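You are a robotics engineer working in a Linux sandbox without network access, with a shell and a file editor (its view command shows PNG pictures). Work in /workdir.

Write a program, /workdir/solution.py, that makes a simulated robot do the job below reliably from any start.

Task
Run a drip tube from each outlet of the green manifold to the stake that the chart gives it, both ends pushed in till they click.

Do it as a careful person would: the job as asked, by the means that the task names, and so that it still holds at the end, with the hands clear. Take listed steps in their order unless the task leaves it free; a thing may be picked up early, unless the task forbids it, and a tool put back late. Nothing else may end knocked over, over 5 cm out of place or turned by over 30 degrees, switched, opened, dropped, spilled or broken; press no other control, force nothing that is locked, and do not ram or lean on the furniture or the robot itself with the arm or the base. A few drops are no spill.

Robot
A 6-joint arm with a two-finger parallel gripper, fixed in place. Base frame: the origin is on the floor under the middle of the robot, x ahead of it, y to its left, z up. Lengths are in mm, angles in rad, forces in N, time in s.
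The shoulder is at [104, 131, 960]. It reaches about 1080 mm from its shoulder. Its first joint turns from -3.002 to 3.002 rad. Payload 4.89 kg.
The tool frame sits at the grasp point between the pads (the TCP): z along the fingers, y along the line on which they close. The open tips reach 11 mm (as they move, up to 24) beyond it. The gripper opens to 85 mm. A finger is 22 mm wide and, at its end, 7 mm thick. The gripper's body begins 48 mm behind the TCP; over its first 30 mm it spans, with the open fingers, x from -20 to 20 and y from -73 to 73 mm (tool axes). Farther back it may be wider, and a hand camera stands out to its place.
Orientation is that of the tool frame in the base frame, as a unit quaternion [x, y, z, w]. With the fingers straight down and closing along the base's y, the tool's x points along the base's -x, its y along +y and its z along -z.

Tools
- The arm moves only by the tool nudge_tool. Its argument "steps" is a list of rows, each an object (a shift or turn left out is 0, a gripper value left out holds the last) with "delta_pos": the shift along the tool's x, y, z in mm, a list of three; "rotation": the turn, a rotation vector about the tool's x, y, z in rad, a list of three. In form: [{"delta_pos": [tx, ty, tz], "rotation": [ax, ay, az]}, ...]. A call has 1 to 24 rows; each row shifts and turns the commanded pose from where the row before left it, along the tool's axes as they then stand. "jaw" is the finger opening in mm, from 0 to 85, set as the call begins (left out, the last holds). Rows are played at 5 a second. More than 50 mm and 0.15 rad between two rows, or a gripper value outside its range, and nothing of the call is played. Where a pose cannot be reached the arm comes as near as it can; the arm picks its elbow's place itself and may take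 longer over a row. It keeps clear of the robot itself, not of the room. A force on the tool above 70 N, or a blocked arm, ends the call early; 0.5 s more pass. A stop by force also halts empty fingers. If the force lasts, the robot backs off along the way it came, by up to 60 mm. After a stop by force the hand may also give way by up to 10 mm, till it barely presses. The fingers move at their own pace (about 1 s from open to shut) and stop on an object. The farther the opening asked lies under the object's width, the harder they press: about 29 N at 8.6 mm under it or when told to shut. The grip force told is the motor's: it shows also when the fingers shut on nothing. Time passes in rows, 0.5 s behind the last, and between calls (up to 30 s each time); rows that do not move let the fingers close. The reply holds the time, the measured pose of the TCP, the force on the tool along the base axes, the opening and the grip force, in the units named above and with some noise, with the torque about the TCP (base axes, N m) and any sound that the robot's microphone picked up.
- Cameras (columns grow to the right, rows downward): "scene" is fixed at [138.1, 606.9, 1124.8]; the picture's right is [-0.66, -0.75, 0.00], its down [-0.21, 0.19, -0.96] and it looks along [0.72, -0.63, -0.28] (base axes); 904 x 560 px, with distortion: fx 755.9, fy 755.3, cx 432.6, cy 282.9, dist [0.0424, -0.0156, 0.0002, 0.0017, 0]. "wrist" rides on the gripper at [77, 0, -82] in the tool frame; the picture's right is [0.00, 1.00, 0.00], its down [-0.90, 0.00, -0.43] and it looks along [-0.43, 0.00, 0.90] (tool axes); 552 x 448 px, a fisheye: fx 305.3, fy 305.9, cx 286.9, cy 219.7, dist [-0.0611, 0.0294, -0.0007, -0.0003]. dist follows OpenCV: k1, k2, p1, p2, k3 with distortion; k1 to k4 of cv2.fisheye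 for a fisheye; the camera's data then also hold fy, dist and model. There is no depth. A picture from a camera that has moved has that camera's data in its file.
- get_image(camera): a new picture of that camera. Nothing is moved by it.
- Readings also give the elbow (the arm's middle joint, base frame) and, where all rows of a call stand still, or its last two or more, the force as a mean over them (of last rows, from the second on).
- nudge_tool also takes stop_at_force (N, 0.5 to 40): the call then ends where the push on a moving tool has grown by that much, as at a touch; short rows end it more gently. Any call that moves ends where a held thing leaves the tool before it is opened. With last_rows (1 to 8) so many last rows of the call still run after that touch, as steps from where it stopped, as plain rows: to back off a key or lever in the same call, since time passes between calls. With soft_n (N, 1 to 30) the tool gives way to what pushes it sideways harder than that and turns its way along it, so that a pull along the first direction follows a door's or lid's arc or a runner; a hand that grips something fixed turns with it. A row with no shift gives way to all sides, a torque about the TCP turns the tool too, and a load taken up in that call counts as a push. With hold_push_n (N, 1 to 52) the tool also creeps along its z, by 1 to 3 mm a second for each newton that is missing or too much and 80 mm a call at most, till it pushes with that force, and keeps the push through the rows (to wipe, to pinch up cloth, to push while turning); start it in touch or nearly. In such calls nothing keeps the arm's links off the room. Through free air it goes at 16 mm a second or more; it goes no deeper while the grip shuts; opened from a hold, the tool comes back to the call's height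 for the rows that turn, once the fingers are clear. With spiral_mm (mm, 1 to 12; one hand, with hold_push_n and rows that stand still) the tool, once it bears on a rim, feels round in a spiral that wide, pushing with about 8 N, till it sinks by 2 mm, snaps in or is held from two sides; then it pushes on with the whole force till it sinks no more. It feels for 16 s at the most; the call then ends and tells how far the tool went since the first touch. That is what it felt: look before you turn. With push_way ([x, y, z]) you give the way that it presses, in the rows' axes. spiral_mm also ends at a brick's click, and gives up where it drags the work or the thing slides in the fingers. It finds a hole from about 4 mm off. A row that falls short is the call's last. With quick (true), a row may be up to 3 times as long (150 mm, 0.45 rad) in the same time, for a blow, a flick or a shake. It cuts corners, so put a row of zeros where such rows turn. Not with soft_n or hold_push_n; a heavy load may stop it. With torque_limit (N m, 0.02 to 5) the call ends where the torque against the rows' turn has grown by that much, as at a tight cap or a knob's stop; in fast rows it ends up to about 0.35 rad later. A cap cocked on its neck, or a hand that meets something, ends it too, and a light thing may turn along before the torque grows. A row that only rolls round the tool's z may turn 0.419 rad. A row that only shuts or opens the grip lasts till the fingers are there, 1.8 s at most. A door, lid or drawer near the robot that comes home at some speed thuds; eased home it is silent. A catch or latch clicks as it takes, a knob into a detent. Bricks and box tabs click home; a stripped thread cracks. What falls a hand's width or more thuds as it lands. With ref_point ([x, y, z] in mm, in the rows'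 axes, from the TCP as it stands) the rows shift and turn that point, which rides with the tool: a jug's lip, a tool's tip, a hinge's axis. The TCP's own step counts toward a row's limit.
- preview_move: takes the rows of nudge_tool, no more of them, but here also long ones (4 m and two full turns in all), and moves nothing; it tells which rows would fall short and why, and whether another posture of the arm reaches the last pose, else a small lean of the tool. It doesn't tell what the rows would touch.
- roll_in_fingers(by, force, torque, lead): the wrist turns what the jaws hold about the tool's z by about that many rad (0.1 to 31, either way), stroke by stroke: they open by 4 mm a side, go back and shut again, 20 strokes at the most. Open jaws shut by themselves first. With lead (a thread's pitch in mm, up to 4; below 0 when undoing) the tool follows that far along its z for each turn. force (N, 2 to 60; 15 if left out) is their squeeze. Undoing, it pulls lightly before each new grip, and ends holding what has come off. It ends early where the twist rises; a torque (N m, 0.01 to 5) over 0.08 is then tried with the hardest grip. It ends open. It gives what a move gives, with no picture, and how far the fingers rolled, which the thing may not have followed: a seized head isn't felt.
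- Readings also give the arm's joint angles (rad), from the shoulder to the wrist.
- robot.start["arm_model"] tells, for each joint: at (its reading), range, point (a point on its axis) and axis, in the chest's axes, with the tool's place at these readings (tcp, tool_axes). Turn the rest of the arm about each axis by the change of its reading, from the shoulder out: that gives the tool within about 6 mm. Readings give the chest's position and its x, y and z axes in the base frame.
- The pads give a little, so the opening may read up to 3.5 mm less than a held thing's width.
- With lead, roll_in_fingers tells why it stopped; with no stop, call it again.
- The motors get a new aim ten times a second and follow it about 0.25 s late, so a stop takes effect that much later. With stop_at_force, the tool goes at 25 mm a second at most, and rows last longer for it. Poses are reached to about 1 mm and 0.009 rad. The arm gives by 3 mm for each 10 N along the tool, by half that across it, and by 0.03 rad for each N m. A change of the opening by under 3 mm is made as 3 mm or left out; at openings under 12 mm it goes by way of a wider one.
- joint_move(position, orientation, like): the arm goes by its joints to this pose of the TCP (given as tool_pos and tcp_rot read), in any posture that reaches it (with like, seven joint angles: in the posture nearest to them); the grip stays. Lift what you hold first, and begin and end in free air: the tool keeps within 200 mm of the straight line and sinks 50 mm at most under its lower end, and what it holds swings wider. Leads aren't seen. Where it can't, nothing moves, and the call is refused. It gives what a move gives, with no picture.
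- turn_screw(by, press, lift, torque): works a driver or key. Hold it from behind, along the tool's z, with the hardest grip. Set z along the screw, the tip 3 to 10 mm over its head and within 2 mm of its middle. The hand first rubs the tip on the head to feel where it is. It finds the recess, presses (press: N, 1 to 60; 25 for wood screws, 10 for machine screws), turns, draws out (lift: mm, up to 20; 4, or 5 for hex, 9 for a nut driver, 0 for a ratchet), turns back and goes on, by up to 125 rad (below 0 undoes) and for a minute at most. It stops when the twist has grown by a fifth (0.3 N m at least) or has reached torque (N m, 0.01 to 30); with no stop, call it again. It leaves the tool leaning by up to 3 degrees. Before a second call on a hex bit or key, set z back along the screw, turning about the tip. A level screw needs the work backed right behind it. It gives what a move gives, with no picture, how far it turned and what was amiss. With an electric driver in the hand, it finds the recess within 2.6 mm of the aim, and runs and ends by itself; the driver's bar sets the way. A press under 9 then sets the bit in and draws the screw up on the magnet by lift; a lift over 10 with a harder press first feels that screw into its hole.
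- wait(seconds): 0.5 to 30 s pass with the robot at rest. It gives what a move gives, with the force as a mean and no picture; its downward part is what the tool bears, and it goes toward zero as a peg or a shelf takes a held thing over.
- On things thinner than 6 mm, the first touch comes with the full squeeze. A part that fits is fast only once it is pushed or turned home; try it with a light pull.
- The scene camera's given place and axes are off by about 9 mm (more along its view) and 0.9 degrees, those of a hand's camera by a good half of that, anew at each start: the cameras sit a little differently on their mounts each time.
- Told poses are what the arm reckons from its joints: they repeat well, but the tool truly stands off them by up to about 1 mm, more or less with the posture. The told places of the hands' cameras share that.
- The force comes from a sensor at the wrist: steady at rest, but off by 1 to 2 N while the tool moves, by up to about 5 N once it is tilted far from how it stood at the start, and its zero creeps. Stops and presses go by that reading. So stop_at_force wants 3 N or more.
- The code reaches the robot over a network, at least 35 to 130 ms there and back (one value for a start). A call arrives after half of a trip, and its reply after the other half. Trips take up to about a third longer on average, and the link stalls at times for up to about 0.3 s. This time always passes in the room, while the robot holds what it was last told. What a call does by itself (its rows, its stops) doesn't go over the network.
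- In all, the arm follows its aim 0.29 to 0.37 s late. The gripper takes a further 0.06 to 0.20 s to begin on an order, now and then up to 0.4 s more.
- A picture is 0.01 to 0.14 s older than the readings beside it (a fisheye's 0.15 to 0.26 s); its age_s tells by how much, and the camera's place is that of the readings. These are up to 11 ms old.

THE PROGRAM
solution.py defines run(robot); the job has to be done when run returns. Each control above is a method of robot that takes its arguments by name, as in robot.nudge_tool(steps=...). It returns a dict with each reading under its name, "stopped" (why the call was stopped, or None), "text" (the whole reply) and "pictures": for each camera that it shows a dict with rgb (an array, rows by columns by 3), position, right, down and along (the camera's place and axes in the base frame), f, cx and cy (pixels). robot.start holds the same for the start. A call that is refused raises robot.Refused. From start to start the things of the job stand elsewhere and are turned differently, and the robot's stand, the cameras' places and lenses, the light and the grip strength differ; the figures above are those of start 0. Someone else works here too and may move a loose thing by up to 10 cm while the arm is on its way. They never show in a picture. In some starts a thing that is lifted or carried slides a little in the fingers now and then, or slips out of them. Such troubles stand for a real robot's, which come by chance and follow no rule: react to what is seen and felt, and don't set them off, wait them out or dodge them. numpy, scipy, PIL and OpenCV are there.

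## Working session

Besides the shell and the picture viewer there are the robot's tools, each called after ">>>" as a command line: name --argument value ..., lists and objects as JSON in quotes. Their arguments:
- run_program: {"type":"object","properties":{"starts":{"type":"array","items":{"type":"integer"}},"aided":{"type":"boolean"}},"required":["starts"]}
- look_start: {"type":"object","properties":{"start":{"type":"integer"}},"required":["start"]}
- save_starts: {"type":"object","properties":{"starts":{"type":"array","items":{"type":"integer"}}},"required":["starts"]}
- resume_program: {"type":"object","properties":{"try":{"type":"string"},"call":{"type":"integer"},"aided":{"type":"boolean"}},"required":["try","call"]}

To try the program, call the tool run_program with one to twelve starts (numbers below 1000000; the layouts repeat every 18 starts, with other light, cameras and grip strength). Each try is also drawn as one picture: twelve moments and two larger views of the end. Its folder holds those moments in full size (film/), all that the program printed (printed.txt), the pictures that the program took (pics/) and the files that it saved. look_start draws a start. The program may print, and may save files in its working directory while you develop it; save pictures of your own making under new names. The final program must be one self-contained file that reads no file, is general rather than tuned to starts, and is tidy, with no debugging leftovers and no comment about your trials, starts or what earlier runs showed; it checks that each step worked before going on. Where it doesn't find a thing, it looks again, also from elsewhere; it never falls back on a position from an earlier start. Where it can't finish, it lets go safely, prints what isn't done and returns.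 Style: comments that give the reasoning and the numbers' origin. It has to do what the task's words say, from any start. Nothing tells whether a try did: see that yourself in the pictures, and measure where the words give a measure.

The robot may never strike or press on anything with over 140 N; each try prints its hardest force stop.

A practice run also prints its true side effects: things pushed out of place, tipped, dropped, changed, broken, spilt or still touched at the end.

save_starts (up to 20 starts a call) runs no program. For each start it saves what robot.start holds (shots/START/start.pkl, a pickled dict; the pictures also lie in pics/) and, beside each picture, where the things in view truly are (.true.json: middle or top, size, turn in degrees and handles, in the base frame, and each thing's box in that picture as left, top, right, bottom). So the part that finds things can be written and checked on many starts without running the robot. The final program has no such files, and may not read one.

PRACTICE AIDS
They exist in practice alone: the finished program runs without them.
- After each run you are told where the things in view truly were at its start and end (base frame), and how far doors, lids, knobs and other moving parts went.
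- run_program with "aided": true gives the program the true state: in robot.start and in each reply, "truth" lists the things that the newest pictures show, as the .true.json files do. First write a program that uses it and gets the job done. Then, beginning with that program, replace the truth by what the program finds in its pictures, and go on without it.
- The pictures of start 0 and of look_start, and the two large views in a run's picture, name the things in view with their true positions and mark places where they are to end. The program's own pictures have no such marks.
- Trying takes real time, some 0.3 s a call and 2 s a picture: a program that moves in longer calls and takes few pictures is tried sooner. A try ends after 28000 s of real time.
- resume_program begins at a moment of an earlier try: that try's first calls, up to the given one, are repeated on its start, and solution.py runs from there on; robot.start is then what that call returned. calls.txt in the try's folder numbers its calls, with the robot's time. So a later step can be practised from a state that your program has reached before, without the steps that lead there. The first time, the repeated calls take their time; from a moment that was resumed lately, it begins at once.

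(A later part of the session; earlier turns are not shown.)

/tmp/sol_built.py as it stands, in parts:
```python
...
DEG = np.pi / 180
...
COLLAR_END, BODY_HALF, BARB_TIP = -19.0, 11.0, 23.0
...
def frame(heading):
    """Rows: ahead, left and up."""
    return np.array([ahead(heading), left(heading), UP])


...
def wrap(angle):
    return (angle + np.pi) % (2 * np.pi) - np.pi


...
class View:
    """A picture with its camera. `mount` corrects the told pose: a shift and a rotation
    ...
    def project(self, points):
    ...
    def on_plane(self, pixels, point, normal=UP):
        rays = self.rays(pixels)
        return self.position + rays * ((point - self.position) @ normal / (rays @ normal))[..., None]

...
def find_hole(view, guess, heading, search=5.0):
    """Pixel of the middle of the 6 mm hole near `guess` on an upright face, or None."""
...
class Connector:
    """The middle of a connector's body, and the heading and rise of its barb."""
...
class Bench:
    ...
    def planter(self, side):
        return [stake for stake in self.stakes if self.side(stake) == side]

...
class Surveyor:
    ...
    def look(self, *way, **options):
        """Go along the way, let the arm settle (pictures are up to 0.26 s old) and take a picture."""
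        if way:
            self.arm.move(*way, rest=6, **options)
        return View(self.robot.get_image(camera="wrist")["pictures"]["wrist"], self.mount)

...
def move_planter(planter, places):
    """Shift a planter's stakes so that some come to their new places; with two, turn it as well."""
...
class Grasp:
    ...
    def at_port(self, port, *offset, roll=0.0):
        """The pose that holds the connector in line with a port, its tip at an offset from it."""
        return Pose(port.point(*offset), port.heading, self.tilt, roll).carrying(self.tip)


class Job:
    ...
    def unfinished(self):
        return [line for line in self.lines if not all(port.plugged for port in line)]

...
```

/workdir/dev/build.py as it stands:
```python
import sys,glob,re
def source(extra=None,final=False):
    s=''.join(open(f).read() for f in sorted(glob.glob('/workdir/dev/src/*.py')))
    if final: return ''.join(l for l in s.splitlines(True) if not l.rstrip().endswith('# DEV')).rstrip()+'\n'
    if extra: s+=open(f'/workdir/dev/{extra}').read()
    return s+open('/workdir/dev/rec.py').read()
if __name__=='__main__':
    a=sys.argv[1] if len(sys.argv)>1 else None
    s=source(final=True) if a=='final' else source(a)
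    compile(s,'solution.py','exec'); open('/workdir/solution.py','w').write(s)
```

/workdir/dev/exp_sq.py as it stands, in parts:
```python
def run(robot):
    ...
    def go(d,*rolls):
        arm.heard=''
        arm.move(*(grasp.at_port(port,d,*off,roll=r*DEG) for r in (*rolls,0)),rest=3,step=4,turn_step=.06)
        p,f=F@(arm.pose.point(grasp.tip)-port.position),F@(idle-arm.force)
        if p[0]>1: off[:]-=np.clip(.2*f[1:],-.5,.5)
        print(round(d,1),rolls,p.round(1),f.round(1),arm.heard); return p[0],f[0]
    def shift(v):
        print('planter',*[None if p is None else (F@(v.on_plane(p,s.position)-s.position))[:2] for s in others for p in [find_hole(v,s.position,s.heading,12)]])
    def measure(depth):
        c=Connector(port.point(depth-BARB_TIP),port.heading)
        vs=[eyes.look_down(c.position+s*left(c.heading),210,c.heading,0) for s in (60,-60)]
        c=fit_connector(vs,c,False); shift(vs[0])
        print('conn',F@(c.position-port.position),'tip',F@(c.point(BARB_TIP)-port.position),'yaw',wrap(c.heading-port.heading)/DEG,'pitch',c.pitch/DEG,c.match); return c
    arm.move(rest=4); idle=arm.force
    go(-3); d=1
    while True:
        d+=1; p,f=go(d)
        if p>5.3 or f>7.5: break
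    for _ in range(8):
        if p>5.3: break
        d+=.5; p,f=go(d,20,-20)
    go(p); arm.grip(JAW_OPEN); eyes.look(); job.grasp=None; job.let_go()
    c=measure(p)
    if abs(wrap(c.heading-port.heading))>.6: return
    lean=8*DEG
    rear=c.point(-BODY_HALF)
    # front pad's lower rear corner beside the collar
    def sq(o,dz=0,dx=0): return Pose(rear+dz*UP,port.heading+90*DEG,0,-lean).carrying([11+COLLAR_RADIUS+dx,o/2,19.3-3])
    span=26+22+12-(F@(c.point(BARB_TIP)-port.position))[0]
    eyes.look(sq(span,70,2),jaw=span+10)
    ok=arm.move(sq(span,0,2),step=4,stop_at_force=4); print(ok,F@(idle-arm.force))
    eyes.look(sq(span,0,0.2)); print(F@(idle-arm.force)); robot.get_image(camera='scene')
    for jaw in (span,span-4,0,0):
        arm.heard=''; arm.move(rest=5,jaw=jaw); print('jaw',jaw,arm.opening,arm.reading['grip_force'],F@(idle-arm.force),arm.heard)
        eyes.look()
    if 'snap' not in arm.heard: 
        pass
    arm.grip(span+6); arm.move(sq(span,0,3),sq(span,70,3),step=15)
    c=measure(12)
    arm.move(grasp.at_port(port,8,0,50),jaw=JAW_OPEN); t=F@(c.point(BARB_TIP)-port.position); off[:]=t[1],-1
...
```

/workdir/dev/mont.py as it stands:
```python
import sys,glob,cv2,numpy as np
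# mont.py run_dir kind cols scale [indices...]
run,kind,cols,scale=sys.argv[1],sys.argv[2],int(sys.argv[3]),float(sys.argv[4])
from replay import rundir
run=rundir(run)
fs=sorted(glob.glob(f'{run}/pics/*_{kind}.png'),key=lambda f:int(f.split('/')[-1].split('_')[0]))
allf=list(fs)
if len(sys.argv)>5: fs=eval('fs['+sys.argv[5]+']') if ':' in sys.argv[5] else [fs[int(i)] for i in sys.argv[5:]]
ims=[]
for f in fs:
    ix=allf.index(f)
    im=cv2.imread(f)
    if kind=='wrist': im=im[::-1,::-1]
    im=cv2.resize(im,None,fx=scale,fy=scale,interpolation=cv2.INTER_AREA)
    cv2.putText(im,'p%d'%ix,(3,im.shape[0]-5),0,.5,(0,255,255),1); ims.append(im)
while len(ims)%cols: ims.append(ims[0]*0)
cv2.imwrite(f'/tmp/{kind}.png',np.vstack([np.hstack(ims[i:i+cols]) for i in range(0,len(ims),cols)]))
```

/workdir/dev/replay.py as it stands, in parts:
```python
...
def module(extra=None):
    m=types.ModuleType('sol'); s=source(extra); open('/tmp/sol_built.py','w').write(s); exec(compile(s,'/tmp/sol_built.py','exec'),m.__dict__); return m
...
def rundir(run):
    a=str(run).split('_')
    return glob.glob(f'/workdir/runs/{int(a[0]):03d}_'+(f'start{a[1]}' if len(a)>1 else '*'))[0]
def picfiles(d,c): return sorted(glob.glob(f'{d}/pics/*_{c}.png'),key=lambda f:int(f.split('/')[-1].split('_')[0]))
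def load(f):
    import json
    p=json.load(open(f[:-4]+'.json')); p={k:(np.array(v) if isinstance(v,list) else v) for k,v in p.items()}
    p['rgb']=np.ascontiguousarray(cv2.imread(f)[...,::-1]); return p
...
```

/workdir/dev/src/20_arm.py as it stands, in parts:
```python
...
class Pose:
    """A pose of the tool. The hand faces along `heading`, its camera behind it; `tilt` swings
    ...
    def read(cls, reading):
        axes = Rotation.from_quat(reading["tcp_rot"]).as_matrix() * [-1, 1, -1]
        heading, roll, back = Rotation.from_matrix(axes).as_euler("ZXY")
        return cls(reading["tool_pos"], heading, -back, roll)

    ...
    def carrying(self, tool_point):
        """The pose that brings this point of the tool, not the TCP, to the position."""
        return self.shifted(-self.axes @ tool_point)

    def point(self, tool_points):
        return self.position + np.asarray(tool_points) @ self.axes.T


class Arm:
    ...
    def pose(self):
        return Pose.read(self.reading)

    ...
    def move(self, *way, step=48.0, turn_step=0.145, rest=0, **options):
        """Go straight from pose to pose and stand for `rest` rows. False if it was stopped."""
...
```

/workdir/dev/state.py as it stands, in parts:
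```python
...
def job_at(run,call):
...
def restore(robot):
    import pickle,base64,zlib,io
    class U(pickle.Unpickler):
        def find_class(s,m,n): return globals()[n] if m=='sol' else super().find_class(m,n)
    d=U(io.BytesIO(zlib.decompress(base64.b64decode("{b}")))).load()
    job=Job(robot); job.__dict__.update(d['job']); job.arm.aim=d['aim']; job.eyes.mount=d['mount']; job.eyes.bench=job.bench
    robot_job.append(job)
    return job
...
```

```bash
cd /workdir; cut -d' ' -f1,2,4- runs/023_start11/out.txt; python3 dev/mont.py 23_11 wrist 3 .9 1 3 4 5 7 8
```

```text
[c2 p0 -3 () [-2.6 -0.1 -0.3] [0.8 0.2 0.4] 
[c3 p0 2 () [ 1.3  0.1 -1.5] [2.5 1.3 2.2] 
[c4 p0 3 () [ 2.   0.  -1.5] [4.8 0.9 2.3] 
[c5 p0 4 () [ 2.2  0.  -1.5] [5.6 1.  2.1] 
[c6 p0 5 () [ 2.7 -0.1 -1.5] [8.9 0.7 0.2] 
[c8 p0 5.5 (20, -20) [ 3.9  0.  -1.4] [7.2 0.1 0.8] 
[c10 p0 6.0 (20, -20) [ 4.9  0.1 -1.3] [7.3 0.2 1.4] 
[c12 p0 6.5 (20, -20) [ 5.3  0.1 -1.4] [ 7.9 -0.6 -0. ] 
[c13 p0 5.3 () [ 5.2  0.  -1.4] [ 4.  -0.9  0.8] 
[c21 p3 planter [ 0.53 -0.01] None
[c21 p3 conn [ 6.07  0.12 -0.84] tip [-0.47 -0.56 21.2 ] yaw 5.894204090808192 pitch 106.6310068731357 0.9249516835319977
[c24 p4 False [ 0.3  -0.25 -0.19]
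[c26 p5 [ 2.12 -0.   -4.95]
[c28 p5 jaw 60.474948674088026 61.2 0.1 [ 0.48 -0.08 -0.26] 
[c30 p6 jaw 56.474948674088026 57.2 0.0 [ 0.01 -0.14  0.82] 
[c32 p7 jaw 0 28.4 60.9 [-1.23 -0.84 -1.31] 
[c34 p8 jaw 0 28.1 60.8 [-1.73 -1.12 -2.7 ] 
[c41 p11 planter None None
[c41 p11 conn [  0.98   2.43 -17.33] tip [ 13.19  -4.45 -35.56] yaw -29.37039792048822 pitch -52.457244148768574 0.5269185346939123
[c45 p11 12.2 () [12.  -4.3 -0.6] [ 0.2  0.1 -0.2] 
[c46 p11 13.2 () [13.2 -4.2 -0.6] [-0.3 -0.1 -0.1] 
[c47 p11 14.2 () [14.  -3.9 -0.5] [-0.2 -0.1 -0.1] 
[c48 p11 15.2 () [14.8 -4.6 -1.6] [-0.4 -0.1  0.3] 
[c49 p11 16.2 () [16.2 -4.4 -0.9] [-0.6  0.3  0.4] 
[c50 p11 12.2 () [12.  -4.2 -1.2] [-0.6  0.3  0.3] 
```

```bash
cd /workdir/dev; python3 - <<'E'
s=open('exp_sq.py').read()
s=s.replace("""    for _ in range(8):
        if p>5.3: break
        d+=.5; p,f=go(d,20,-20)
""","""    for _ in range(26):
        if 'snap' in arm.heard or p>13.5: break
        d+=.5 if f>5 else 1; p,f=go(d,20,-20)
    shift(eyes.look()); d=p
    for _ in range(22):
        if p<7.8: break
        d-=.5 if f<-5 else 1; p,f=go(d,20,-20)
    shift(eyes.look())
""").replace("if abs(wrap(c.heading-port.heading))>.6: return","if c.axis@F[0]<.8: return")
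open('exp_sq.py','w').write(s)
E
python3 state.py 17_11 130 exp_sq.py
```

```text
74236
```

>>> resume_program --try "017_start11" --call 130

```text
start 11: the program ran to its end; ended at 465 s after 67 calls; force stops 0; side effects: none; picture: runs/024_start11/film.png
truly, at the start (base frame, mm): drip tube middle [662.0, 102.0, 736.0]; tube connector middle [612.0, 325.0, 739.0], turned -163.0 degrees; tube connector middle [655.0, -125.0, 739.0], turned -4.0 degrees; drip tube middle [700.0, 99.0, 736.0]; tube connector middle [720.0, 327.0, 739.0], turned 0.0 degrees; tube connector middle [670.0, -127.0, 739.0], turned 4.0 degrees; drip tube middle [729.0, -48.0, 736.0]; tube connector middle [731.0, 180.0, 739.0], turned -12.0 degrees; tube connector middle [774.0, -273.0, 739.0], turned -163.0 degrees; drip tube middle [770.0, 102.0, 738.0]; tube connector middle [817.0, 325.0, 740.0], turned -109.0 degrees; tube connector middle [737.0, -120.0, 739.0], turned 22.0 degrees; drip tube middle [828.0, 38.0, 736.0]; tube connector middle [805.0, 268.0, 739.0], turned 48.0 degrees; tube connector middle [855.0, -191.0, 739.0], turned 118.0 degrees; drip tube middle [834.0, 152.0, 737.0]
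truly, at the end (base frame, mm): drip tube middle [662.0, 102.0, 736.0]; tube connector middle [612.0, 325.0, 739.0], turned -163.0 degrees; tube connector middle [655.0, -125.0, 739.0], turned -3.0 degrees; drip tube middle [700.0, 99.0, 736.0]; tube connector middle [719.0, 328.0, 739.0], turned 2.0 degrees; tube connector middle [670.0, -127.0, 739.0], turned 4.0 degrees; drip tube middle [729.0, -48.0, 736.0]; tube connector middle [731.0, 180.0, 739.0], turned -10.0 degrees; tube connector middle [774.0, -273.0, 739.0], turned -164.0 degrees; drip tube middle [770.0, 102.0, 738.0]; tube connector middle [814.0, 325.0, 739.0], turned 2.0 degrees; tube connector middle [736.0, -121.0, 739.0], turned -170.0 degrees; drip tube middle [829.0, 38.0, 736.0]; tube connector middle [804.0, 268.0, 739.0], turned 19.0 degrees; tube connector middle [858.0, -191.0, 739.0], turned -177.0 degrees; drip tube middle [766.0, 168.0, 746.0]
```

```bash
cd /workdir; cut -d' ' -f1,2,4- runs/024_start11/out.txt | tail -n +6; python3 dev/mont.py 24_11 wrist 3 .9 3 5 6 7 9 10
```

```text
[c8 p0 5.5 (20, -20) [ 3.9  0.1 -1.4] [ 6.8 -0.5  1.1] 
[c10 p0 6.0 (20, -20) [ 4.1  0.1 -1.5] [7.6 0.3 1.9] 
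[c12 p0 6.5 (20, -20) [ 5.9 -0.  -1.6] [5.6 0.8 0.2] 
[c14 p0 7.0 (20, -20) [ 6.3  0.1 -1.7] [ 8.2 -0.3 -0.6] 
[c16 p0 7.5 (20, -20) [ 6.4  0.1 -1.8] [ 7.6 -0.7 -0.3] 
[c18 p0 8.0 (20, -20) [ 6.7  0.1 -1.8] [ 9.4 -1.3 -0.8] 
[c20 p0 8.5 (20, -20) [ 7.  -0.  -1.8] [10.4 -0.1 -1.3] 
[c22 p0 9.0 (20, -20) [ 7.3  0.1 -1.7] [11.7 -0.4 -0.1] 
[c24 p0 9.5 (20, -20) [ 7.5 -0.  -1.8] [12.  -0.1 -1.3] 
[c26 p0 10.0 (20, -20) [ 8.6  0.1 -1.4] [11.6  0.   0.1] 
[c28 p0 10.5 (20, -20) [ 8.7  0.1 -1.4] [12.2 -0.6 -1. ] 
[c30 p0 11.0 (20, -20) [ 8.8  0.2 -1.5] [14.1 -1.  -0.3] 
[c32 p0 11.5 (20, -20) [ 9.6 -0.1 -1.4] [11.9 -0.7  1.1] 
[c34 p0 12.0 (20, -20) [10.5 -0.5 -1.3] [12.9  0.1 -0.9] 
[c36 p0 12.5 (20, -20) [10.9 -0.9 -1.4] [12.3  0.6  0.9] 
[c38 p0 13.0 (20, -20) [11.3 -1.1 -1.3] [15.6  1.7 -1. ] 
[c40 p0 13.5 (20, -20) [12.2 -1.2 -1.5] [15.4  1.1 -1. ] 
[c42 p0 14.0 (20, -20) [12.7 -1.7 -1.6] [15.3  1.3  1.2] 
[c44 p0 14.5 (20, -20) [13.5 -1.9 -1.5] [15.   2.5  0.9] 
[c45 p1 planter [ 3.45 -2.26] [ 1.58 -2.06]
[c47 p1 12.5 (20, -20) [13.  -2.  -1.6] [10.9 -0.1  0.1] 
[c49 p1 11.5 (20, -20) [12.5 -1.9 -1.7] [ 7.  -0.6 -0. ] 
[c51 p1 10.5 (20, -20) [12.2 -1.9 -1.6] [ 4.7  0.1 -0.1] 
[c53 p1 9.5 (20, -20) [11.9 -2.  -1.5] [ 2.4 -3.9 -0.1] 
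[c55 p1 8.5 (20, -20) [11.3 -2.  -1.5] [ 0.4 -0.5  0.3] 
[c57 p1 7.5 (20, -20) [ 6.9 -0.6 -0.6] [1.2 0.9 0.5] 
[c58 p2 planter [ 3.7  -2.04] [ 1.85 -1.61]
[c59 p2 6.9 () [ 7.  -0.5 -1.9] [0.4 0.4 0.3] 
[c67 p5 planter [ 3.64 -2.54] [ 1.78 -2.49]
[c67 p5 conn [ 9.85 -0.07 -0.64] tip [ 3.06 -1.1  21.31] yaw -171.45345592057006 pitch 72.6270869963327 0.9493885014568554Traceback (most recent call last):
  File "/workdir/dev/mont.py", line 8, in <module>
    if len(sys.argv)>5: fs=eval('fs['+sys.argv[5]+']') if ':' in sys.argv[5] else [fs[int(i)] for i in sys.argv[5:]]
                                                                                   ~~^^^^^^^^
IndexError: list index out of range
```

```bash
cd /workdir/dev; python3 - <<'E'
s=open('exp_sq.py').read()
a=s.index("    for _ in range(26):"); b=s.index("    go(p); arm.grip")
s=s[:a]+"""    for _ in range(26):
        if p>7.1: break
        d+=.8; p,f=go(d,20,-20)
    p=d-f*.3
"""+s[b:]
open('exp_sq.py','w').write(s.replace("c=measure(p)","c=measure(7)"))
E
python3 state.py 17_11 130 exp_sq.py
```

```text
74065
```

>>> resume_program --try "017_start11" --call 130

```text
start 11: the program ran to its end; ended at 392 s after 61 calls; force stops 0; side effects: none; picture: runs/025_start11/film.png
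truly, at the start (base frame, mm): drip tube middle [662.0, 102.0, 736.0]; tube connector middle [612.0, 325.0, 739.0], turned -163.0 degrees; tube connector middle [655.0, -125.0, 739.0], turned -4.0 degrees; drip tube middle [700.0, 99.0, 736.0]; tube connector middle [720.0, 327.0, 739.0], turned 0.0 degrees; tube connector middle [670.0, -127.0, 739.0], turned 4.0 degrees; drip tube middle [729.0, -48.0, 736.0]; tube connector middle [731.0, 180.0, 739.0], turned -12.0 degrees; tube connector middle [774.0, -273.0, 739.0], turned -163.0 degrees; drip tube middle [770.0, 102.0, 738.0]; tube connector middle [817.0, 325.0, 740.0], turned -109.0 degrees; tube connector middle [737.0, -120.0, 739.0], turned 22.0 degrees; drip tube middle [828.0, 38.0, 736.0]; tube connector middle [805.0, 268.0, 739.0], turned 48.0 degrees; tube connector middle [855.0, -191.0, 739.0], turned 118.0 degrees; drip tube middle [834.0, 152.0, 737.0]
truly, at the end (base frame, mm): drip tube middle [662.0, 102.0, 736.0]; tube connector middle [612.0, 325.0, 739.0], turned -163.0 degrees; tube connector middle [655.0, -125.0, 739.0], turned -3.0 degrees; drip tube middle [700.0, 99.0, 736.0]; tube connector middle [719.0, 328.0, 739.0], turned 1.0 degrees; tube connector middle [670.0, -127.0, 739.0], turned 0.0 degrees; drip tube middle [729.0, -48.0, 736.0]; tube connector middle [731.0, 180.0, 739.0], turned -10.0 degrees; tube connector middle [774.0, -273.0, 739.0], turned -164.0 degrees; drip tube middle [770.0, 102.0, 738.0]; tube connector middle [813.0, 325.0, 740.0], turned -8.0 degrees; tube connector middle [736.0, -120.0, 739.0], turned -170.0 degrees; drip tube middle [829.0, 38.0, 736.0]; tube connector middle [804.0, 268.0, 739.0], turned 22.0 degrees; tube connector middle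 [858.0, -191.0, 739.0], turned -179.0 degrees; drip tube middle [766.0, 164.0, 775.0]
```

```bash
cd /workdir; cut -d' ' -f1,2,4- runs/025_start11/out.txt | tail -n +6; python3 dev/mont.py 25_11 wrist 3 .9 1 3 4 5 7 8
```

```text
[c8 p0 5.8 (20, -20) [ 3.8  0.  -1.5] [ 7.6 -1.2  1.2] 
[c10 p0 6.6 (20, -20) [ 4.1  0.1 -1.5] [10.7  1.6 -0.5] 
[c12 p0 7.4 (20, -20) [ 5.9  0.4 -1.6] [5.7 0.2 0.2] 
[c14 p0 8.2 (20, -20) [ 6.3  0.4 -1.6] [6.7 0.1 0. ] 
[c16 p0 9.0 (20, -20) [ 6.7  0.2 -1.4] [ 7.9 -0.3 -0.5] 
[c18 p0 9.8 (20, -20) [ 6.9  0.2 -1.5] [ 7.7 -1.8 -0.3] 
[c20 p0 10.6 (20, -20) [ 7.2  0.2 -1.5] [10.6  0.1 -1. ] 
[c21 p0 7.4 () [ 7.2  0.2 -1.4] [-1.  -1.9  1.4] 
[c29 p3 planter [ 0.57 -0.23] [ 0.32 -0.16]
[c29 p3 conn [ 0.36 -0.21  2.58] tip [23.2  -0.6   5.26] yaw -0.9928081743008069 pitch 6.678114970104857 0.6669924863907692
[c32 p4 True [ 0.6  -0.16  0.31]
[c34 p5 [ 1.83 -3.53 -0.16]
[c36 p5 jaw 36.80124667232258 37.6 1.5 [ 0.73 -3.33 -0.43] 
[c38 p6 jaw 32.80124667232258 32.8 0.7 [-1.3  -2.13 -0.39] 
[c40 p7 jaw 0 26.4 60.6 [-1.64 -1.43 -2.51] 
[c42 p8 jaw 0 26.4 61.0 [ 0.07 -0.03 -4.38] 
[c49 p11 planter None None
[c49 p11 conn [ 7.22 -0.76  4.8 ] tip [24.76  5.41 -8.74] yaw 19.359955077987674 pitch -36.051795155727916 0.6587039589576216
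[c53 p11 23.8 () [26.   8.1 18.6] [-3.7 -9.4 -0.1] 
[c54 p11 24.8 () [26.1  8.1 18.5] [ 0.2 -6.7 -0.9] 
[c55 p11 25.8 () [26.7  7.9 18.4] [ 3.4 -5.8 -1.7] 
[c56 p11 26.8 () [27.7  8.2 18.4] [ 2.4 -4.3 -0.1] 
[c57 p11 27.8 () [28.2  8.6 18.4] [ 2.3 -3.5  0.1] 
[c58 p11 23.8 () [28.2  8.5 18.6] [-8.1 -3.2  2. ] 
```

```bash
cd /workdir; python3 dev/mont.py 25_11 wrist 3 .9 1 2 4 5 7 11
```

```text
(no output)
```

View /tmp/wrist.png

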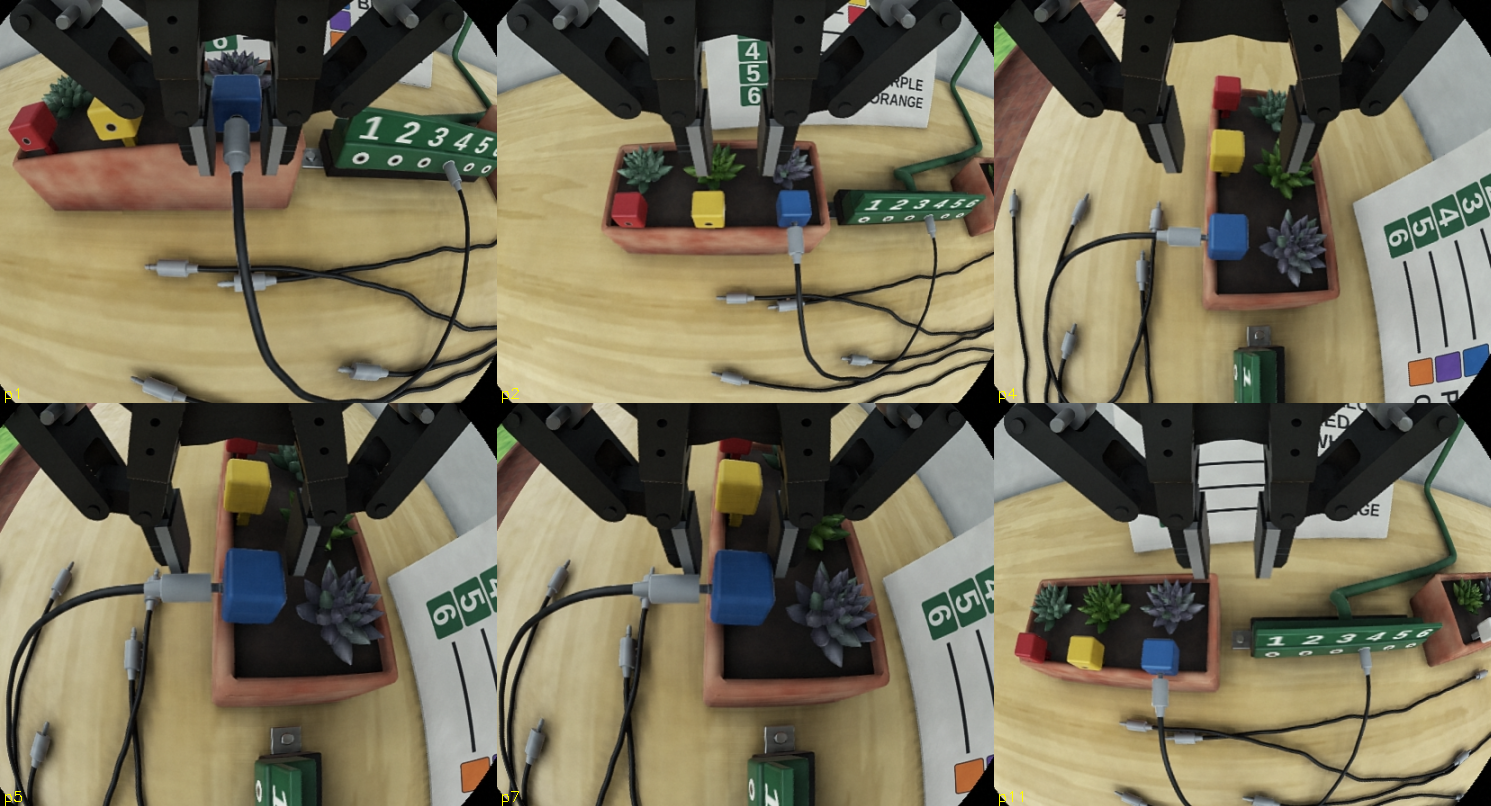

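```bash
cd /workdir/dev; python3 - <<'E'
s=open('exp_sq.py').read()
a=s.index("    def measure(depth):"); b=s.index("    arm.move(rest=4); idle")
s=s[:a]+"""    def measure(depth):
        v=eyes.look(Pose(port.point(-25,35,75),port.heading,20*DEG).carrying(grasp.tip)); shift(v)
        move_planter(job.bench.planter(1),{s:v.on_plane(find_hole(v,s.position,s.heading,12),s.position) for s in others})
        return Connector(port.point(depth-BARB_TIP),port.heading)
"""+s[b:]
open('exp_sq.py','w').write(s.replace("; robot.get_image(camera='scene')",""))
E
python3 state.py 17_11 130 exp_sq.py
```

```text
73947
```

>>> resume_program --try "017_start11" --call 130

```text
start 11: the program ran to its end; ended at 378 s after 52 calls; force stops 0; side effects: none; picture: runs/026_start11/film.png
truly, at the start (base frame, mm): drip tube middle [662.0, 102.0, 736.0]; tube connector middle [612.0, 325.0, 739.0], turned -163.0 degrees; tube connector middle [655.0, -125.0, 739.0], turned -4.0 degrees; drip tube middle [700.0, 99.0, 736.0]; tube connector middle [720.0, 327.0, 739.0], turned 0.0 degrees; tube connector middle [670.0, -127.0, 739.0], turned 4.0 degrees; drip tube middle [729.0, -48.0, 736.0]; tube connector middle [731.0, 180.0, 739.0], turned -12.0 degrees; tube connector middle [774.0, -273.0, 739.0], turned -163.0 degrees; drip tube middle [770.0, 102.0, 738.0]; tube connector middle [817.0, 325.0, 740.0], turned -109.0 degrees; tube connector middle [737.0, -120.0, 739.0], turned 22.0 degrees; drip tube middle [828.0, 38.0, 736.0]; tube connector middle [805.0, 268.0, 739.0], turned 48.0 degrees; tube connector middle [855.0, -191.0, 739.0], turned 118.0 degrees; drip tube middle [834.0, 152.0, 737.0]
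truly, at the end (base frame, mm): drip tube middle [662.0, 102.0, 736.0]; tube connector middle [612.0, 325.0, 739.0], turned -163.0 degrees; tube connector middle [655.0, -125.0, 739.0], turned -3.0 degrees; drip tube middle [700.0, 99.0, 736.0]; tube connector middle [719.0, 328.0, 739.0], turned 1.0 degrees; tube connector middle [670.0, -127.0, 739.0], turned 0.0 degrees; drip tube middle [729.0, -48.0, 736.0]; tube connector middle [731.0, 180.0, 739.0], turned -11.0 degrees; tube connector middle [774.0, -273.0, 739.0], turned -164.0 degrees; drip tube middle [770.0, 102.0, 738.0]; tube connector middle [813.0, 325.0, 740.0], turned -8.0 degrees; tube connector middle [736.0, -120.0, 739.0], turned -170.0 degrees; drip tube middle [829.0, 38.0, 736.0]; tube connector middle [804.0, 268.0, 739.0], turned 22.0 degrees; tube connector middle [858.0, -191.0, 739.0], turned -179.0 degrees; drip tube middle [767.0, 167.0, 776.0]
```

```bash
cd /workdir; cut -d' ' -f1,2,4- runs/026_start11/out.txt | tail -n +12; python3 dev/mont.py 26_11 wrist 3 .9 3 4 5 6 8 9
```

```text
[c23 p2 planter [ 0.66 -0.04] [0.55 0.21]
[c23 p2 planter [0.7-0.j  0.5+0.2j] 0.1
[c26 p3 True [ 0.71 -0.06 -0.39]
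[c28 p4 [-0.27 -0.06  0.53]
[c29 p4 jaw 53.00000777073968 54.0 7.8 [ 1.86 -0.44  0.17] 
[c31 p5 jaw 49.00000777073968 53.2 24.0 [-1.18 -0.88 -0.72] 
[c33 p6 jaw 0 48.0 60.5 [-0.71  0.08 -4.12] snap
[c35 p7 jaw 0 48.0 60.6 [ 0.9   0.24 -4.52] 
[c40 p9 planter [-3.98 -1.06] [-4.18 -0.8 ]
[c40 p9 planter [-3.9-1.2j -4.1-0.9j] 0.2
[c44 p9 11.0 () [10.4  0.3 -1.6] [ 0.3 -0.1  0.2] 
[c45 p9 12.0 () [10.8  0.2 -1.5] [ 3.4  0.  -0.1] 
[c46 p9 13.0 () [12.5  0.  -1.5] [ 3.6  1.3 -0.2] 
[c47 p9 14.0 () [13.1  0.3 -1.7] [ 3.5 -0.1 -0.2] 
[c48 p9 15.0 () [15.3 -0.2 -1.6] [ 3.4  0.3 -0.1] 
[c49 p9 11.0 () [12.3 -0.  -1.5] [-2.8 -0.1  0.9] 
```

```bash
cd /workdir/dev; cat > exp_anchor.py <<'E'
def run(robot):
    job=restore(robot); arm,eyes,grasp=job.arm,job.eyes,job.grasp
    port=job.unfinished()[0][1]; F=frame(port.heading)
    arm.move(rest=4); idle=arm.force
    def go(d,y=0,z=0):
        arm.move(grasp.at_port(port,d,y,z),rest=3,step=8)
        return (F@(arm.pose.point(grasp.tip)-port.position))[0],(F@(idle-arm.force))[0]
    def probe():
        go(-4,0,-8); L=[]; d=0; p0=None
        while True:
            d+=.8; p,f=go(d,0,-8); L.append(f'{p:.1f}:{f:.1f}')
            if p0 is None and f>1: p0=p
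            if f>22 or d>14 or (p0 is not None and p>p0+2): break
        print(*L); go(-10,0,-8)
    probe()
    # fingertip on the head's top
    go(-10,0,30); go(30,0,30); print(arm.move(grasp.at_port(port,30,0,15),step=1,stop_at_force=4),F@(arm.pose.point(grasp.tip)-port.position)); go(30,0,30)
    go(30,22,30); print(arm.move(grasp.at_port(port,30,22,12),step=1,stop_at_force=4),F@(arm.pose.point(grasp.tip)-port.position)); go(30,22,30); go(-10,0,30)
    probe()
E
python3 state.py 17_4 106 exp_anchor.py; python3 - <<'E'
import cv2,numpy as np
from replay import *
fs=picfiles(rundir('17_0'),'wrist')
ims=[cv2.resize(cv2.imread(fs[i])[::-1,::-1][60:230,190:340],None,fx=3,fy=3,interpolation=cv2.INTER_CUBIC) for i in (35,37,38)]
cv2.imwrite('/tmp/a.png',np.hstack(ims))
E
```

```text
72252
```

>>> resume_program --try "017_start4" --call 106

```text
start 4: the program ran to its end; ended at 292 s after 30 calls; force stops 0; side effects: dl tube4 a is still touched; picture: runs/027_start4/film.png
truly, at the start (base frame, mm): drip tube middle [721.0, -13.0, 738.0]; tube connector middle [688.0, 211.0, 740.0], turned -155.0 degrees; tube connector middle [673.0, -227.0, 740.0], turned -32.0 degrees; drip tube middle [707.0, 91.0, 736.0]; tube connector middle [730.0, 321.0, 740.0], turned 126.0 degrees; tube connector middle [681.0, -138.0, 740.0], turned 154.0 degrees; drip tube middle [778.0, -48.0, 737.0]; tube connector middle [754.0, 181.0, 740.0], turned 12.0 degrees; tube connector middle [783.0, -275.0, 740.0], turned -161.0 degrees; drip tube middle [905.0, 91.0, 736.0]; tube connector middle [907.0, 322.0, 740.0], turned 159.0 degrees; tube connector middle [902.0, -140.0, 740.0], turned 5.0 degrees; drip tube middle [834.0, -32.0, 738.0]; tube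 connector middle [887.0, 189.0, 740.0], turned -22.0 degrees; tube connector middle [848.0, -257.0, 740.0], turned -168.0 degrees; drip tube middle [832.0, 135.0, 737.0]
truly, at the end (base frame, mm): drip tube middle [721.0, -13.0, 738.0]; tube connector middle [688.0, 211.0, 740.0], turned -157.0 degrees; tube connector middle [674.0, -228.0, 740.0], turned -31.0 degrees; drip tube middle [707.0, 91.0, 736.0]; tube connector middle [730.0, 321.0, 740.0], turned 25.0 degrees; tube connector middle [681.0, -138.0, 740.0], turned 157.0 degrees; drip tube middle [777.0, -48.0, 737.0]; tube connector middle [755.0, 181.0, 740.0], turned 13.0 degrees; tube connector middle [783.0, -275.0, 740.0], turned -160.0 degrees; drip tube middle [905.0, 91.0, 736.0]; tube connector middle [907.0, 322.0, 740.0], turned 160.0 degrees; tube connector middle [902.0, -140.0, 740.0], turned 5.0 degrees; drip tube middle [807.0, 133.0, 771.0]; tube connector middle [911.0, 239.0, 828.0], turned -89.0 degrees; tube connector middle [914.0, 22.0, 773.0], turned 93.0 degrees; drip tube middle [788.0, 240.0, 741.0]
```

```bash
cd /workdir; cut -d' ' -f1,2,4- runs/027_start4/out.txt
```

```text
[c11 p0 0.3:1.4 0.3:5.8 0.3:9.0 0.3:10.9 0.3:13.6 0.4:16.0 1.9:14.2 2.0:15.6 4.0:14.4
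[c15 p0 False [29.91 -0.08 20.26]
[c18 p0 False [30.7  21.95 18.16]
[c29 p0 1.0:0.7 1.9:0.7 2.4:0.6 3.1:0.6 4.1:1.1 5.0:2.6 5.0:2.9 6.4:1.3
```

View /tmp/a.png

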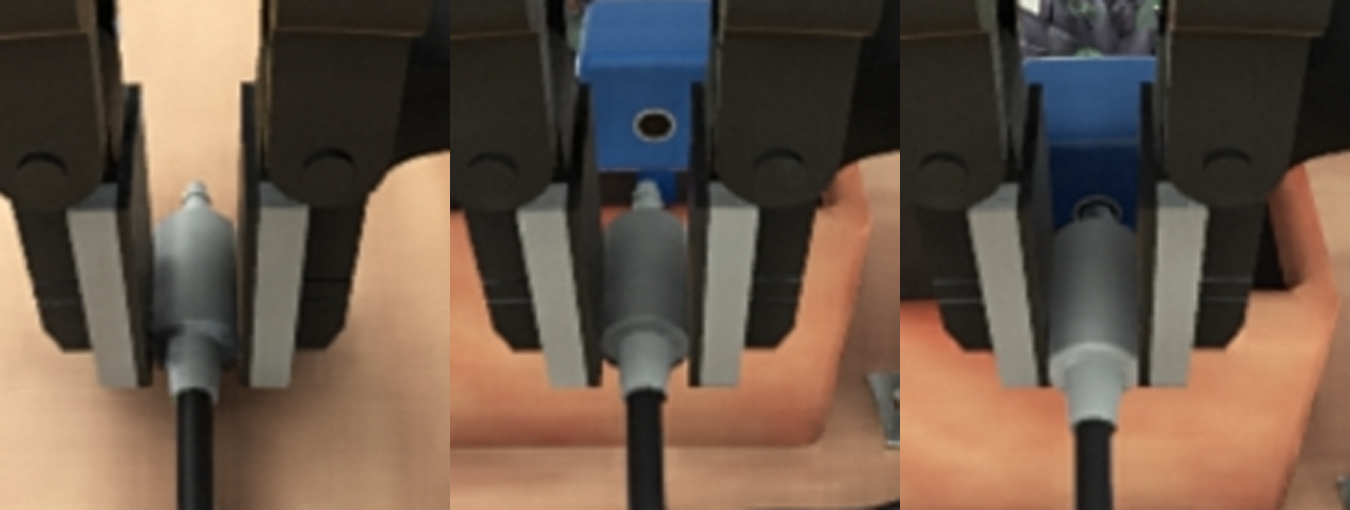

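```bash
cd /workdir; grep -n "map\|inspect\| A \[" runs/017_start4/out.txt | cut -c1-420 | sed -n '1p;31,38p'; python3 dev/mont.py 17_4 wrist 3 1 18 19 20 21 22 128; sed -n 128,236p dev/src/30_view.py | grep -n "def tint" -A12; grep -n "class Port" -A16 dev/src/30_view.py
```

```text
5:[c45 p22 76s] map  [(-39, 147, 6, 68, 0.97), (-51, 310, 6, 51, 0.97), (-20, -178, 6, -87, 0.97), (-74, -295, 6, -70, 0.97), (-20, 280, 6, 85, 0.96), (-126, -127, 6, -114, 0.96), (-170, 137, 6, 102, 0.96), (-197, 278, 6, 83, 0.96), (-237, 167, 6, 102, 0.96), (-139, -315, 6, -68, 0.95), (-247, -268, 6, -121, 0.95), (-240, -179, 6, -95, 0.95)]
96:[c499 p136 1096s] inspect [-431.63  129.27 -177.8 ] 11.5 0.19 [ -6.88  -3.33 -21.85]
98:[c509 p141 1112s] map snap [(-20, 280, 6, 85, 0.96), (-20, -178, 6, -86, 0.96), (-435, 147, -178, -161, 0.78), (-29, -232, 6, 156, 0.66)]
99:[c509 p141 1112s] A [-20. 280.   6.] [ -20. -178.    6.] 1860 0 True unpaired 2
100:[c513 p143 1126s] inspect [-19.85 279.85   7.36] -7.6 0.92 [ 0.57 -0.39  0.86]
102:[c523 p148 1143s] map snap [(-20, -179, 6, -86, 0.96), (-20, 280, 6, 86, 0.96), (-402, 109, -113, 9, 0.76), (-7, 89, 46, -7, 0.76)]
103:[c523 p148 1143s] A [-402.  109. -113.] None 944 108 False unpaired 2
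104:[c527 p150 1157s] inspect [-402.43  108.21 -121.58] 5.8 0.16 [-0.26 -0.95 -8.66]
106:[c537 p155 1172s] map snap [(-20, -178, 6, -85, 0.97), (-20, 280, 6, 85, 0.96), (-8, 89, 45, -9, 0.78), (-442, 154, -191, -167, 0.78), (-29, -233, 11, -20, 0.76)]
78:def tint(colour):
79-    """A colour's hue as a vector: about 1 long for any vivid paint, short for white."""
80-    vivid = colour - colour.mean()
81-    return vivid / np.hypot(norm(vivid), 0.3 * colour.mean() + 1)
82-
83-
84-def read_chart(view, middle, heading):
85-    """The swatches' tints for outlets 1 to 6, or None. The chart leans back behind the manifold.
86-    In each row, from the top, a line leads from the number to a swatch 0.8 rows past its end."""
87-    slope = np.cos(25 * DEG) * UP + np.sin(25 * DEG) * ahead(heading)
88-    sheet = middle + 150 * ahead(heading) + grid(range(320, -80, -1), range(380, -380, -1)) @ [slope, left(heading)]
89-    rgb = cv2.GaussianBlur(view.sample(sheet), (0, 0), 2, sigmaY=0.7)
90-    light = rgb.max(2)
139:class Port:
140-    """An outlet or a stake's socket. A connector goes in along `heading`."""
141-
142-    def __init__(self, position, heading):
143-        self.position, self.heading = position, heading
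144-        self.name, self.tint, self.plugged = "", None, False
145-
146-    def point(self, inward, leftward=0.0, upward=0.0):
147-        return self.position + np.array([inward, leftward, upward]) @ frame(self.heading)
148-
149-
150-def adjust(pictures, ports, mount):
151-    """Fit the hand camera's mount and the holes' places to all sightings. Returns the mount."""
152-    sightings = []
153-    for picture in pictures:
154-        view = View(picture, mount)
155-        pixels = {k: find_hole(view, p.position, p.heading, 7) for k, p in enumerate(ports) if faces(view, p)}
```

View /tmp/wrist.png

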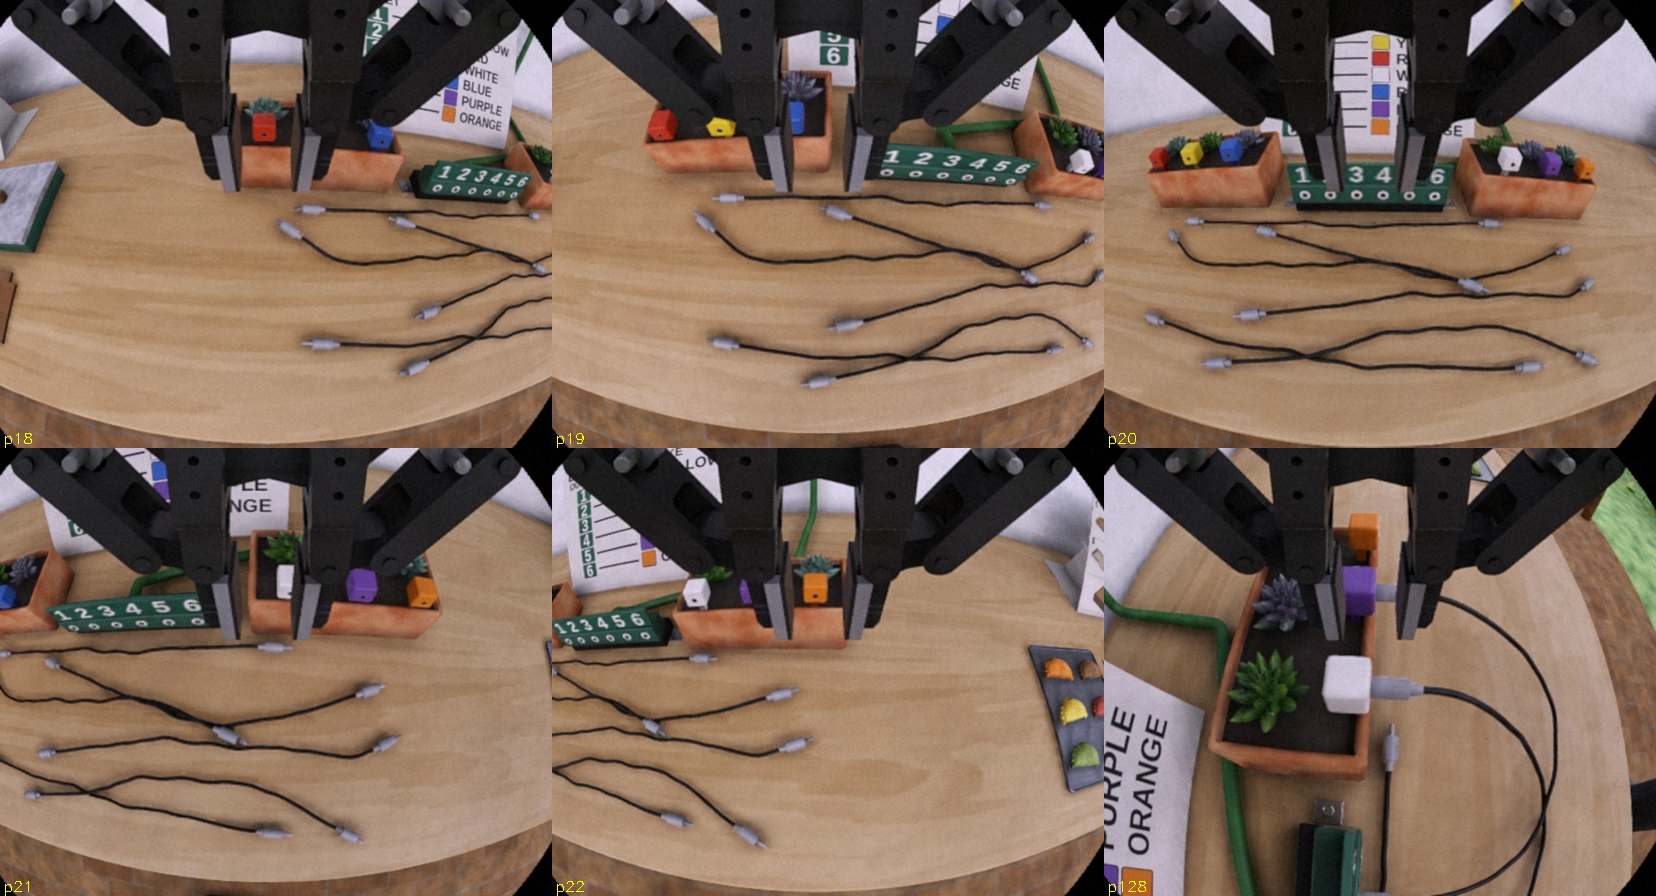

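```bash
cd /workdir/dev; cat > ld.py <<'E'
import sys,pickle,io
from replay import *
from state import job_at
m=module()
class U(pickle.Unpickler):
    def find_class(s,mod,n): return getattr(m,n) if mod=='sol' else super().find_class(mod,n)
def state(run,call): return U(io.BytesIO(job_at(run,call))).load()
E
python3 - <<'E'
from ld import *
d=state('17_11',130); b=d['job']['bench']; s=[s for s in b.stakes if s.name.endswith('4')][0]
ims=[]
for run,i in (('25_11',4),('25_11',3),('17_11',44)):
    v=m.View(load(picfiles(rundir(run),'wrist')[i]),d['mount']); K=4
    im=cv2.resize(v.rgb[...,::-1],None,fx=K,fy=K,interpolation=cv2.INTER_CUBIC)
    def box(lo,hi,c):
        for z in (lo[2],hi[2]):
            P=[(lo[0],lo[1]),(hi[0],lo[1]),(hi[0],hi[1]),(lo[0],hi[1]),(lo[0],lo[1])]
            pts=np.concatenate([np.linspace(s.point(*a,z),s.point(*bb,z),12) for a,bb in zip(P,P[1:])])
            cv2.polylines(im,[((v.project(pts)+.5)*K-.5).round().astype(np.int32)],False,c,1)
    box((-4,-44,-102),(82,188,-22),(255,0,0)); box((0,-13,13),(26,13,13),(0,255,0))
    c=(v.project(s.point(20,0,-30))*K).astype(int)
    ims.append(im[c[1]-300:c[1]+300,c[0]-320:c[0]+320][::-1,::-1])
cv2.imwrite('/tmp/a.png',np.hstack(ims))
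E
```

```text
(no output)
```

View /tmp/a.png

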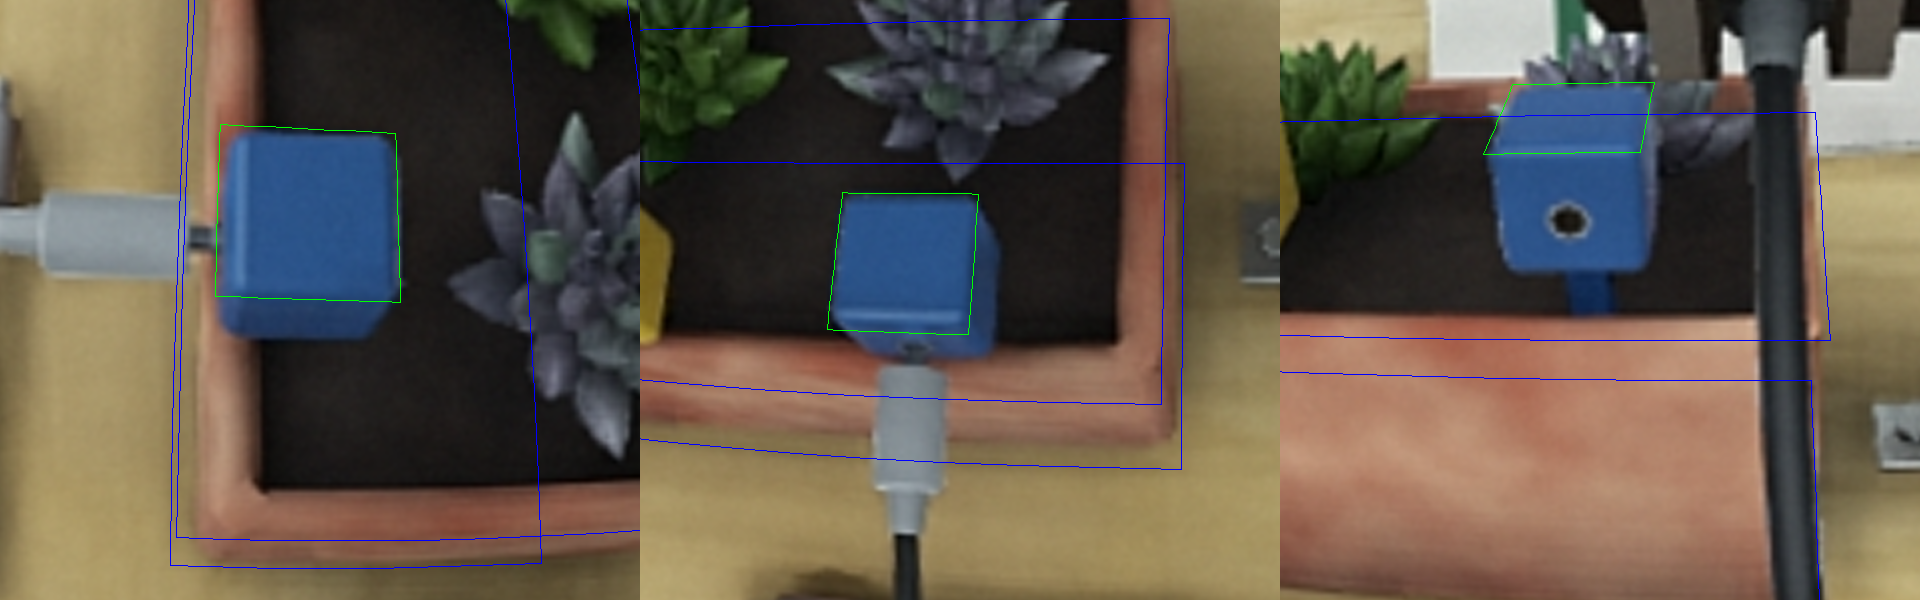

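```bash
cd /workdir/dev; cat data.py t_choose.py t_chart.py | cut -c1-220; ls ../runs | tr '\n' ' '; ls /tmp/*.pkl
```

```text
import re,numpy as np,json,glob
from replay import *
def nums(s): return np.array([float(x) for x in re.findall(r'-?\d+\.?\d*',s)])
def survey(S,m):
    d=f'/workdir/runs/{"007" if S in (0,1,2,3,5,8) else "008"}_start{S}'
    L=[l.split('] ',1)[1] for l in open(d+'/out.txt')]
    a=nums([l for l in L if l.startswith('adjust')][-1]); mount=np.r_[a[:3],a[3:6]*np.pi/180]
    i=[k for k,l in enumerate(L) if l.startswith('middle')][0]; a=nums(L[i]); mid=a[:3]; h=a[3]*np.pi/180
    F=np.array([m.ahead(h),m.left(h),m.UP])
    st=[m.Port(mid+nums(l)[:3]@F,h) for l in L[i+3:i+9]]
    views=[m.View(load(f),mount) for f in picfiles(d,'wrist')]
    scene=m.View(load(picfiles(d,'scene')[0]))
    return types.SimpleNamespace(dir=d,mount=mount,middle=mid,heading=h,F=F,stakes=st,views=views,tops=views[-3:],chart=views[-10],stakeviews=views[-9:-3],calib=views[-17:-10],scene=scene)
from t_map import *
for run in sys.argv[1:]:
    for k,(p,b,views) in enumerate(maps(run)):
        if k not in (0,1,4,6): continue
        t=time.time(); b.find_edge(views); j=m.Job(Replay(run)); j.bench=j.eyes.bench=b; j.snapshot=m.Snapshot(b,views)
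        if k==1: j.far_end(b.outlets[0]); continue
        c,f=j.choose_tube(); t1=time.time()
        print(run,p,b.local(j.open_spot(c).position),[b.local(j.landing_spot(b.outlets[i],s).position).round()[:2] for i,s in ((3,1),(2,-1))],t1-t,time.time()-t1)
        if k==0:
            print([round(j.tilt_for(q.point(-5),q.heading,(-.21,.21))/m.DEG) for q in b.outlets+b.stakes])
            print([(*b.local(c.position)[:2].round(),(lambda p:p and (round(p.tilt/m.DEG),round(p.roll/m.DEG)))(j.grasp_pose(c,0))) for c in j.snapshot.loose])
from data import *
m=module("exp_probe.py")
for S in range(18):
    d=survey(S,m); sw=m.read_chart(d.chart,d.middle,d.heading)
    st=[]
    for s in d.stakes:
        st.append(m.tint(np.median(np.concatenate([m.face_colours(v,s) for v in d.stakeviews if m.faces(v,s) and m.find_hole(v,s.position,s.heading,3) is not None]),0)))
    if sw is None: print(S,None); continue
    D=m.norm(sw[:,None]-np.array(st)); i,j=m.linear_sum_assignment(D); E=D.copy(); E[i,j]=9
    print(S,j,D[i,j],E.min().round(2))
002_start0 003_start0 004_start0 005_start0 006_start1 006_start13 006_start5 007_start0 007_start1 007_start2 007_start3 007_start4 007_start5 007_start6 007_start7 007_start8 008_start10 008_start11 008_start12 008_start13 008_start14 008_start15 008_start16 008_start17 008_start4 008_start6 008_start7 008_start9 009_start0 010_start0 010_start4 011_start0 011_start17 011_start2 011_start9 012_start2 013_start2 014_start2 015_start2 016_start2 017_start0 017_start11 017_start17 017_start2 017_start4 017_start7 018_start11 019_start0 019_start11 019_start2 019_start4 020_start11 021_start11 022_start11 023_start11 024_start11 025_start11 026_start11 027_start4 /tmp/state_17_0_108.pkl
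/tmp/state_17_11_130.pkl
/tmp/state_17_11_221.pkl
/tmp/state_17_4_106.pkl
```

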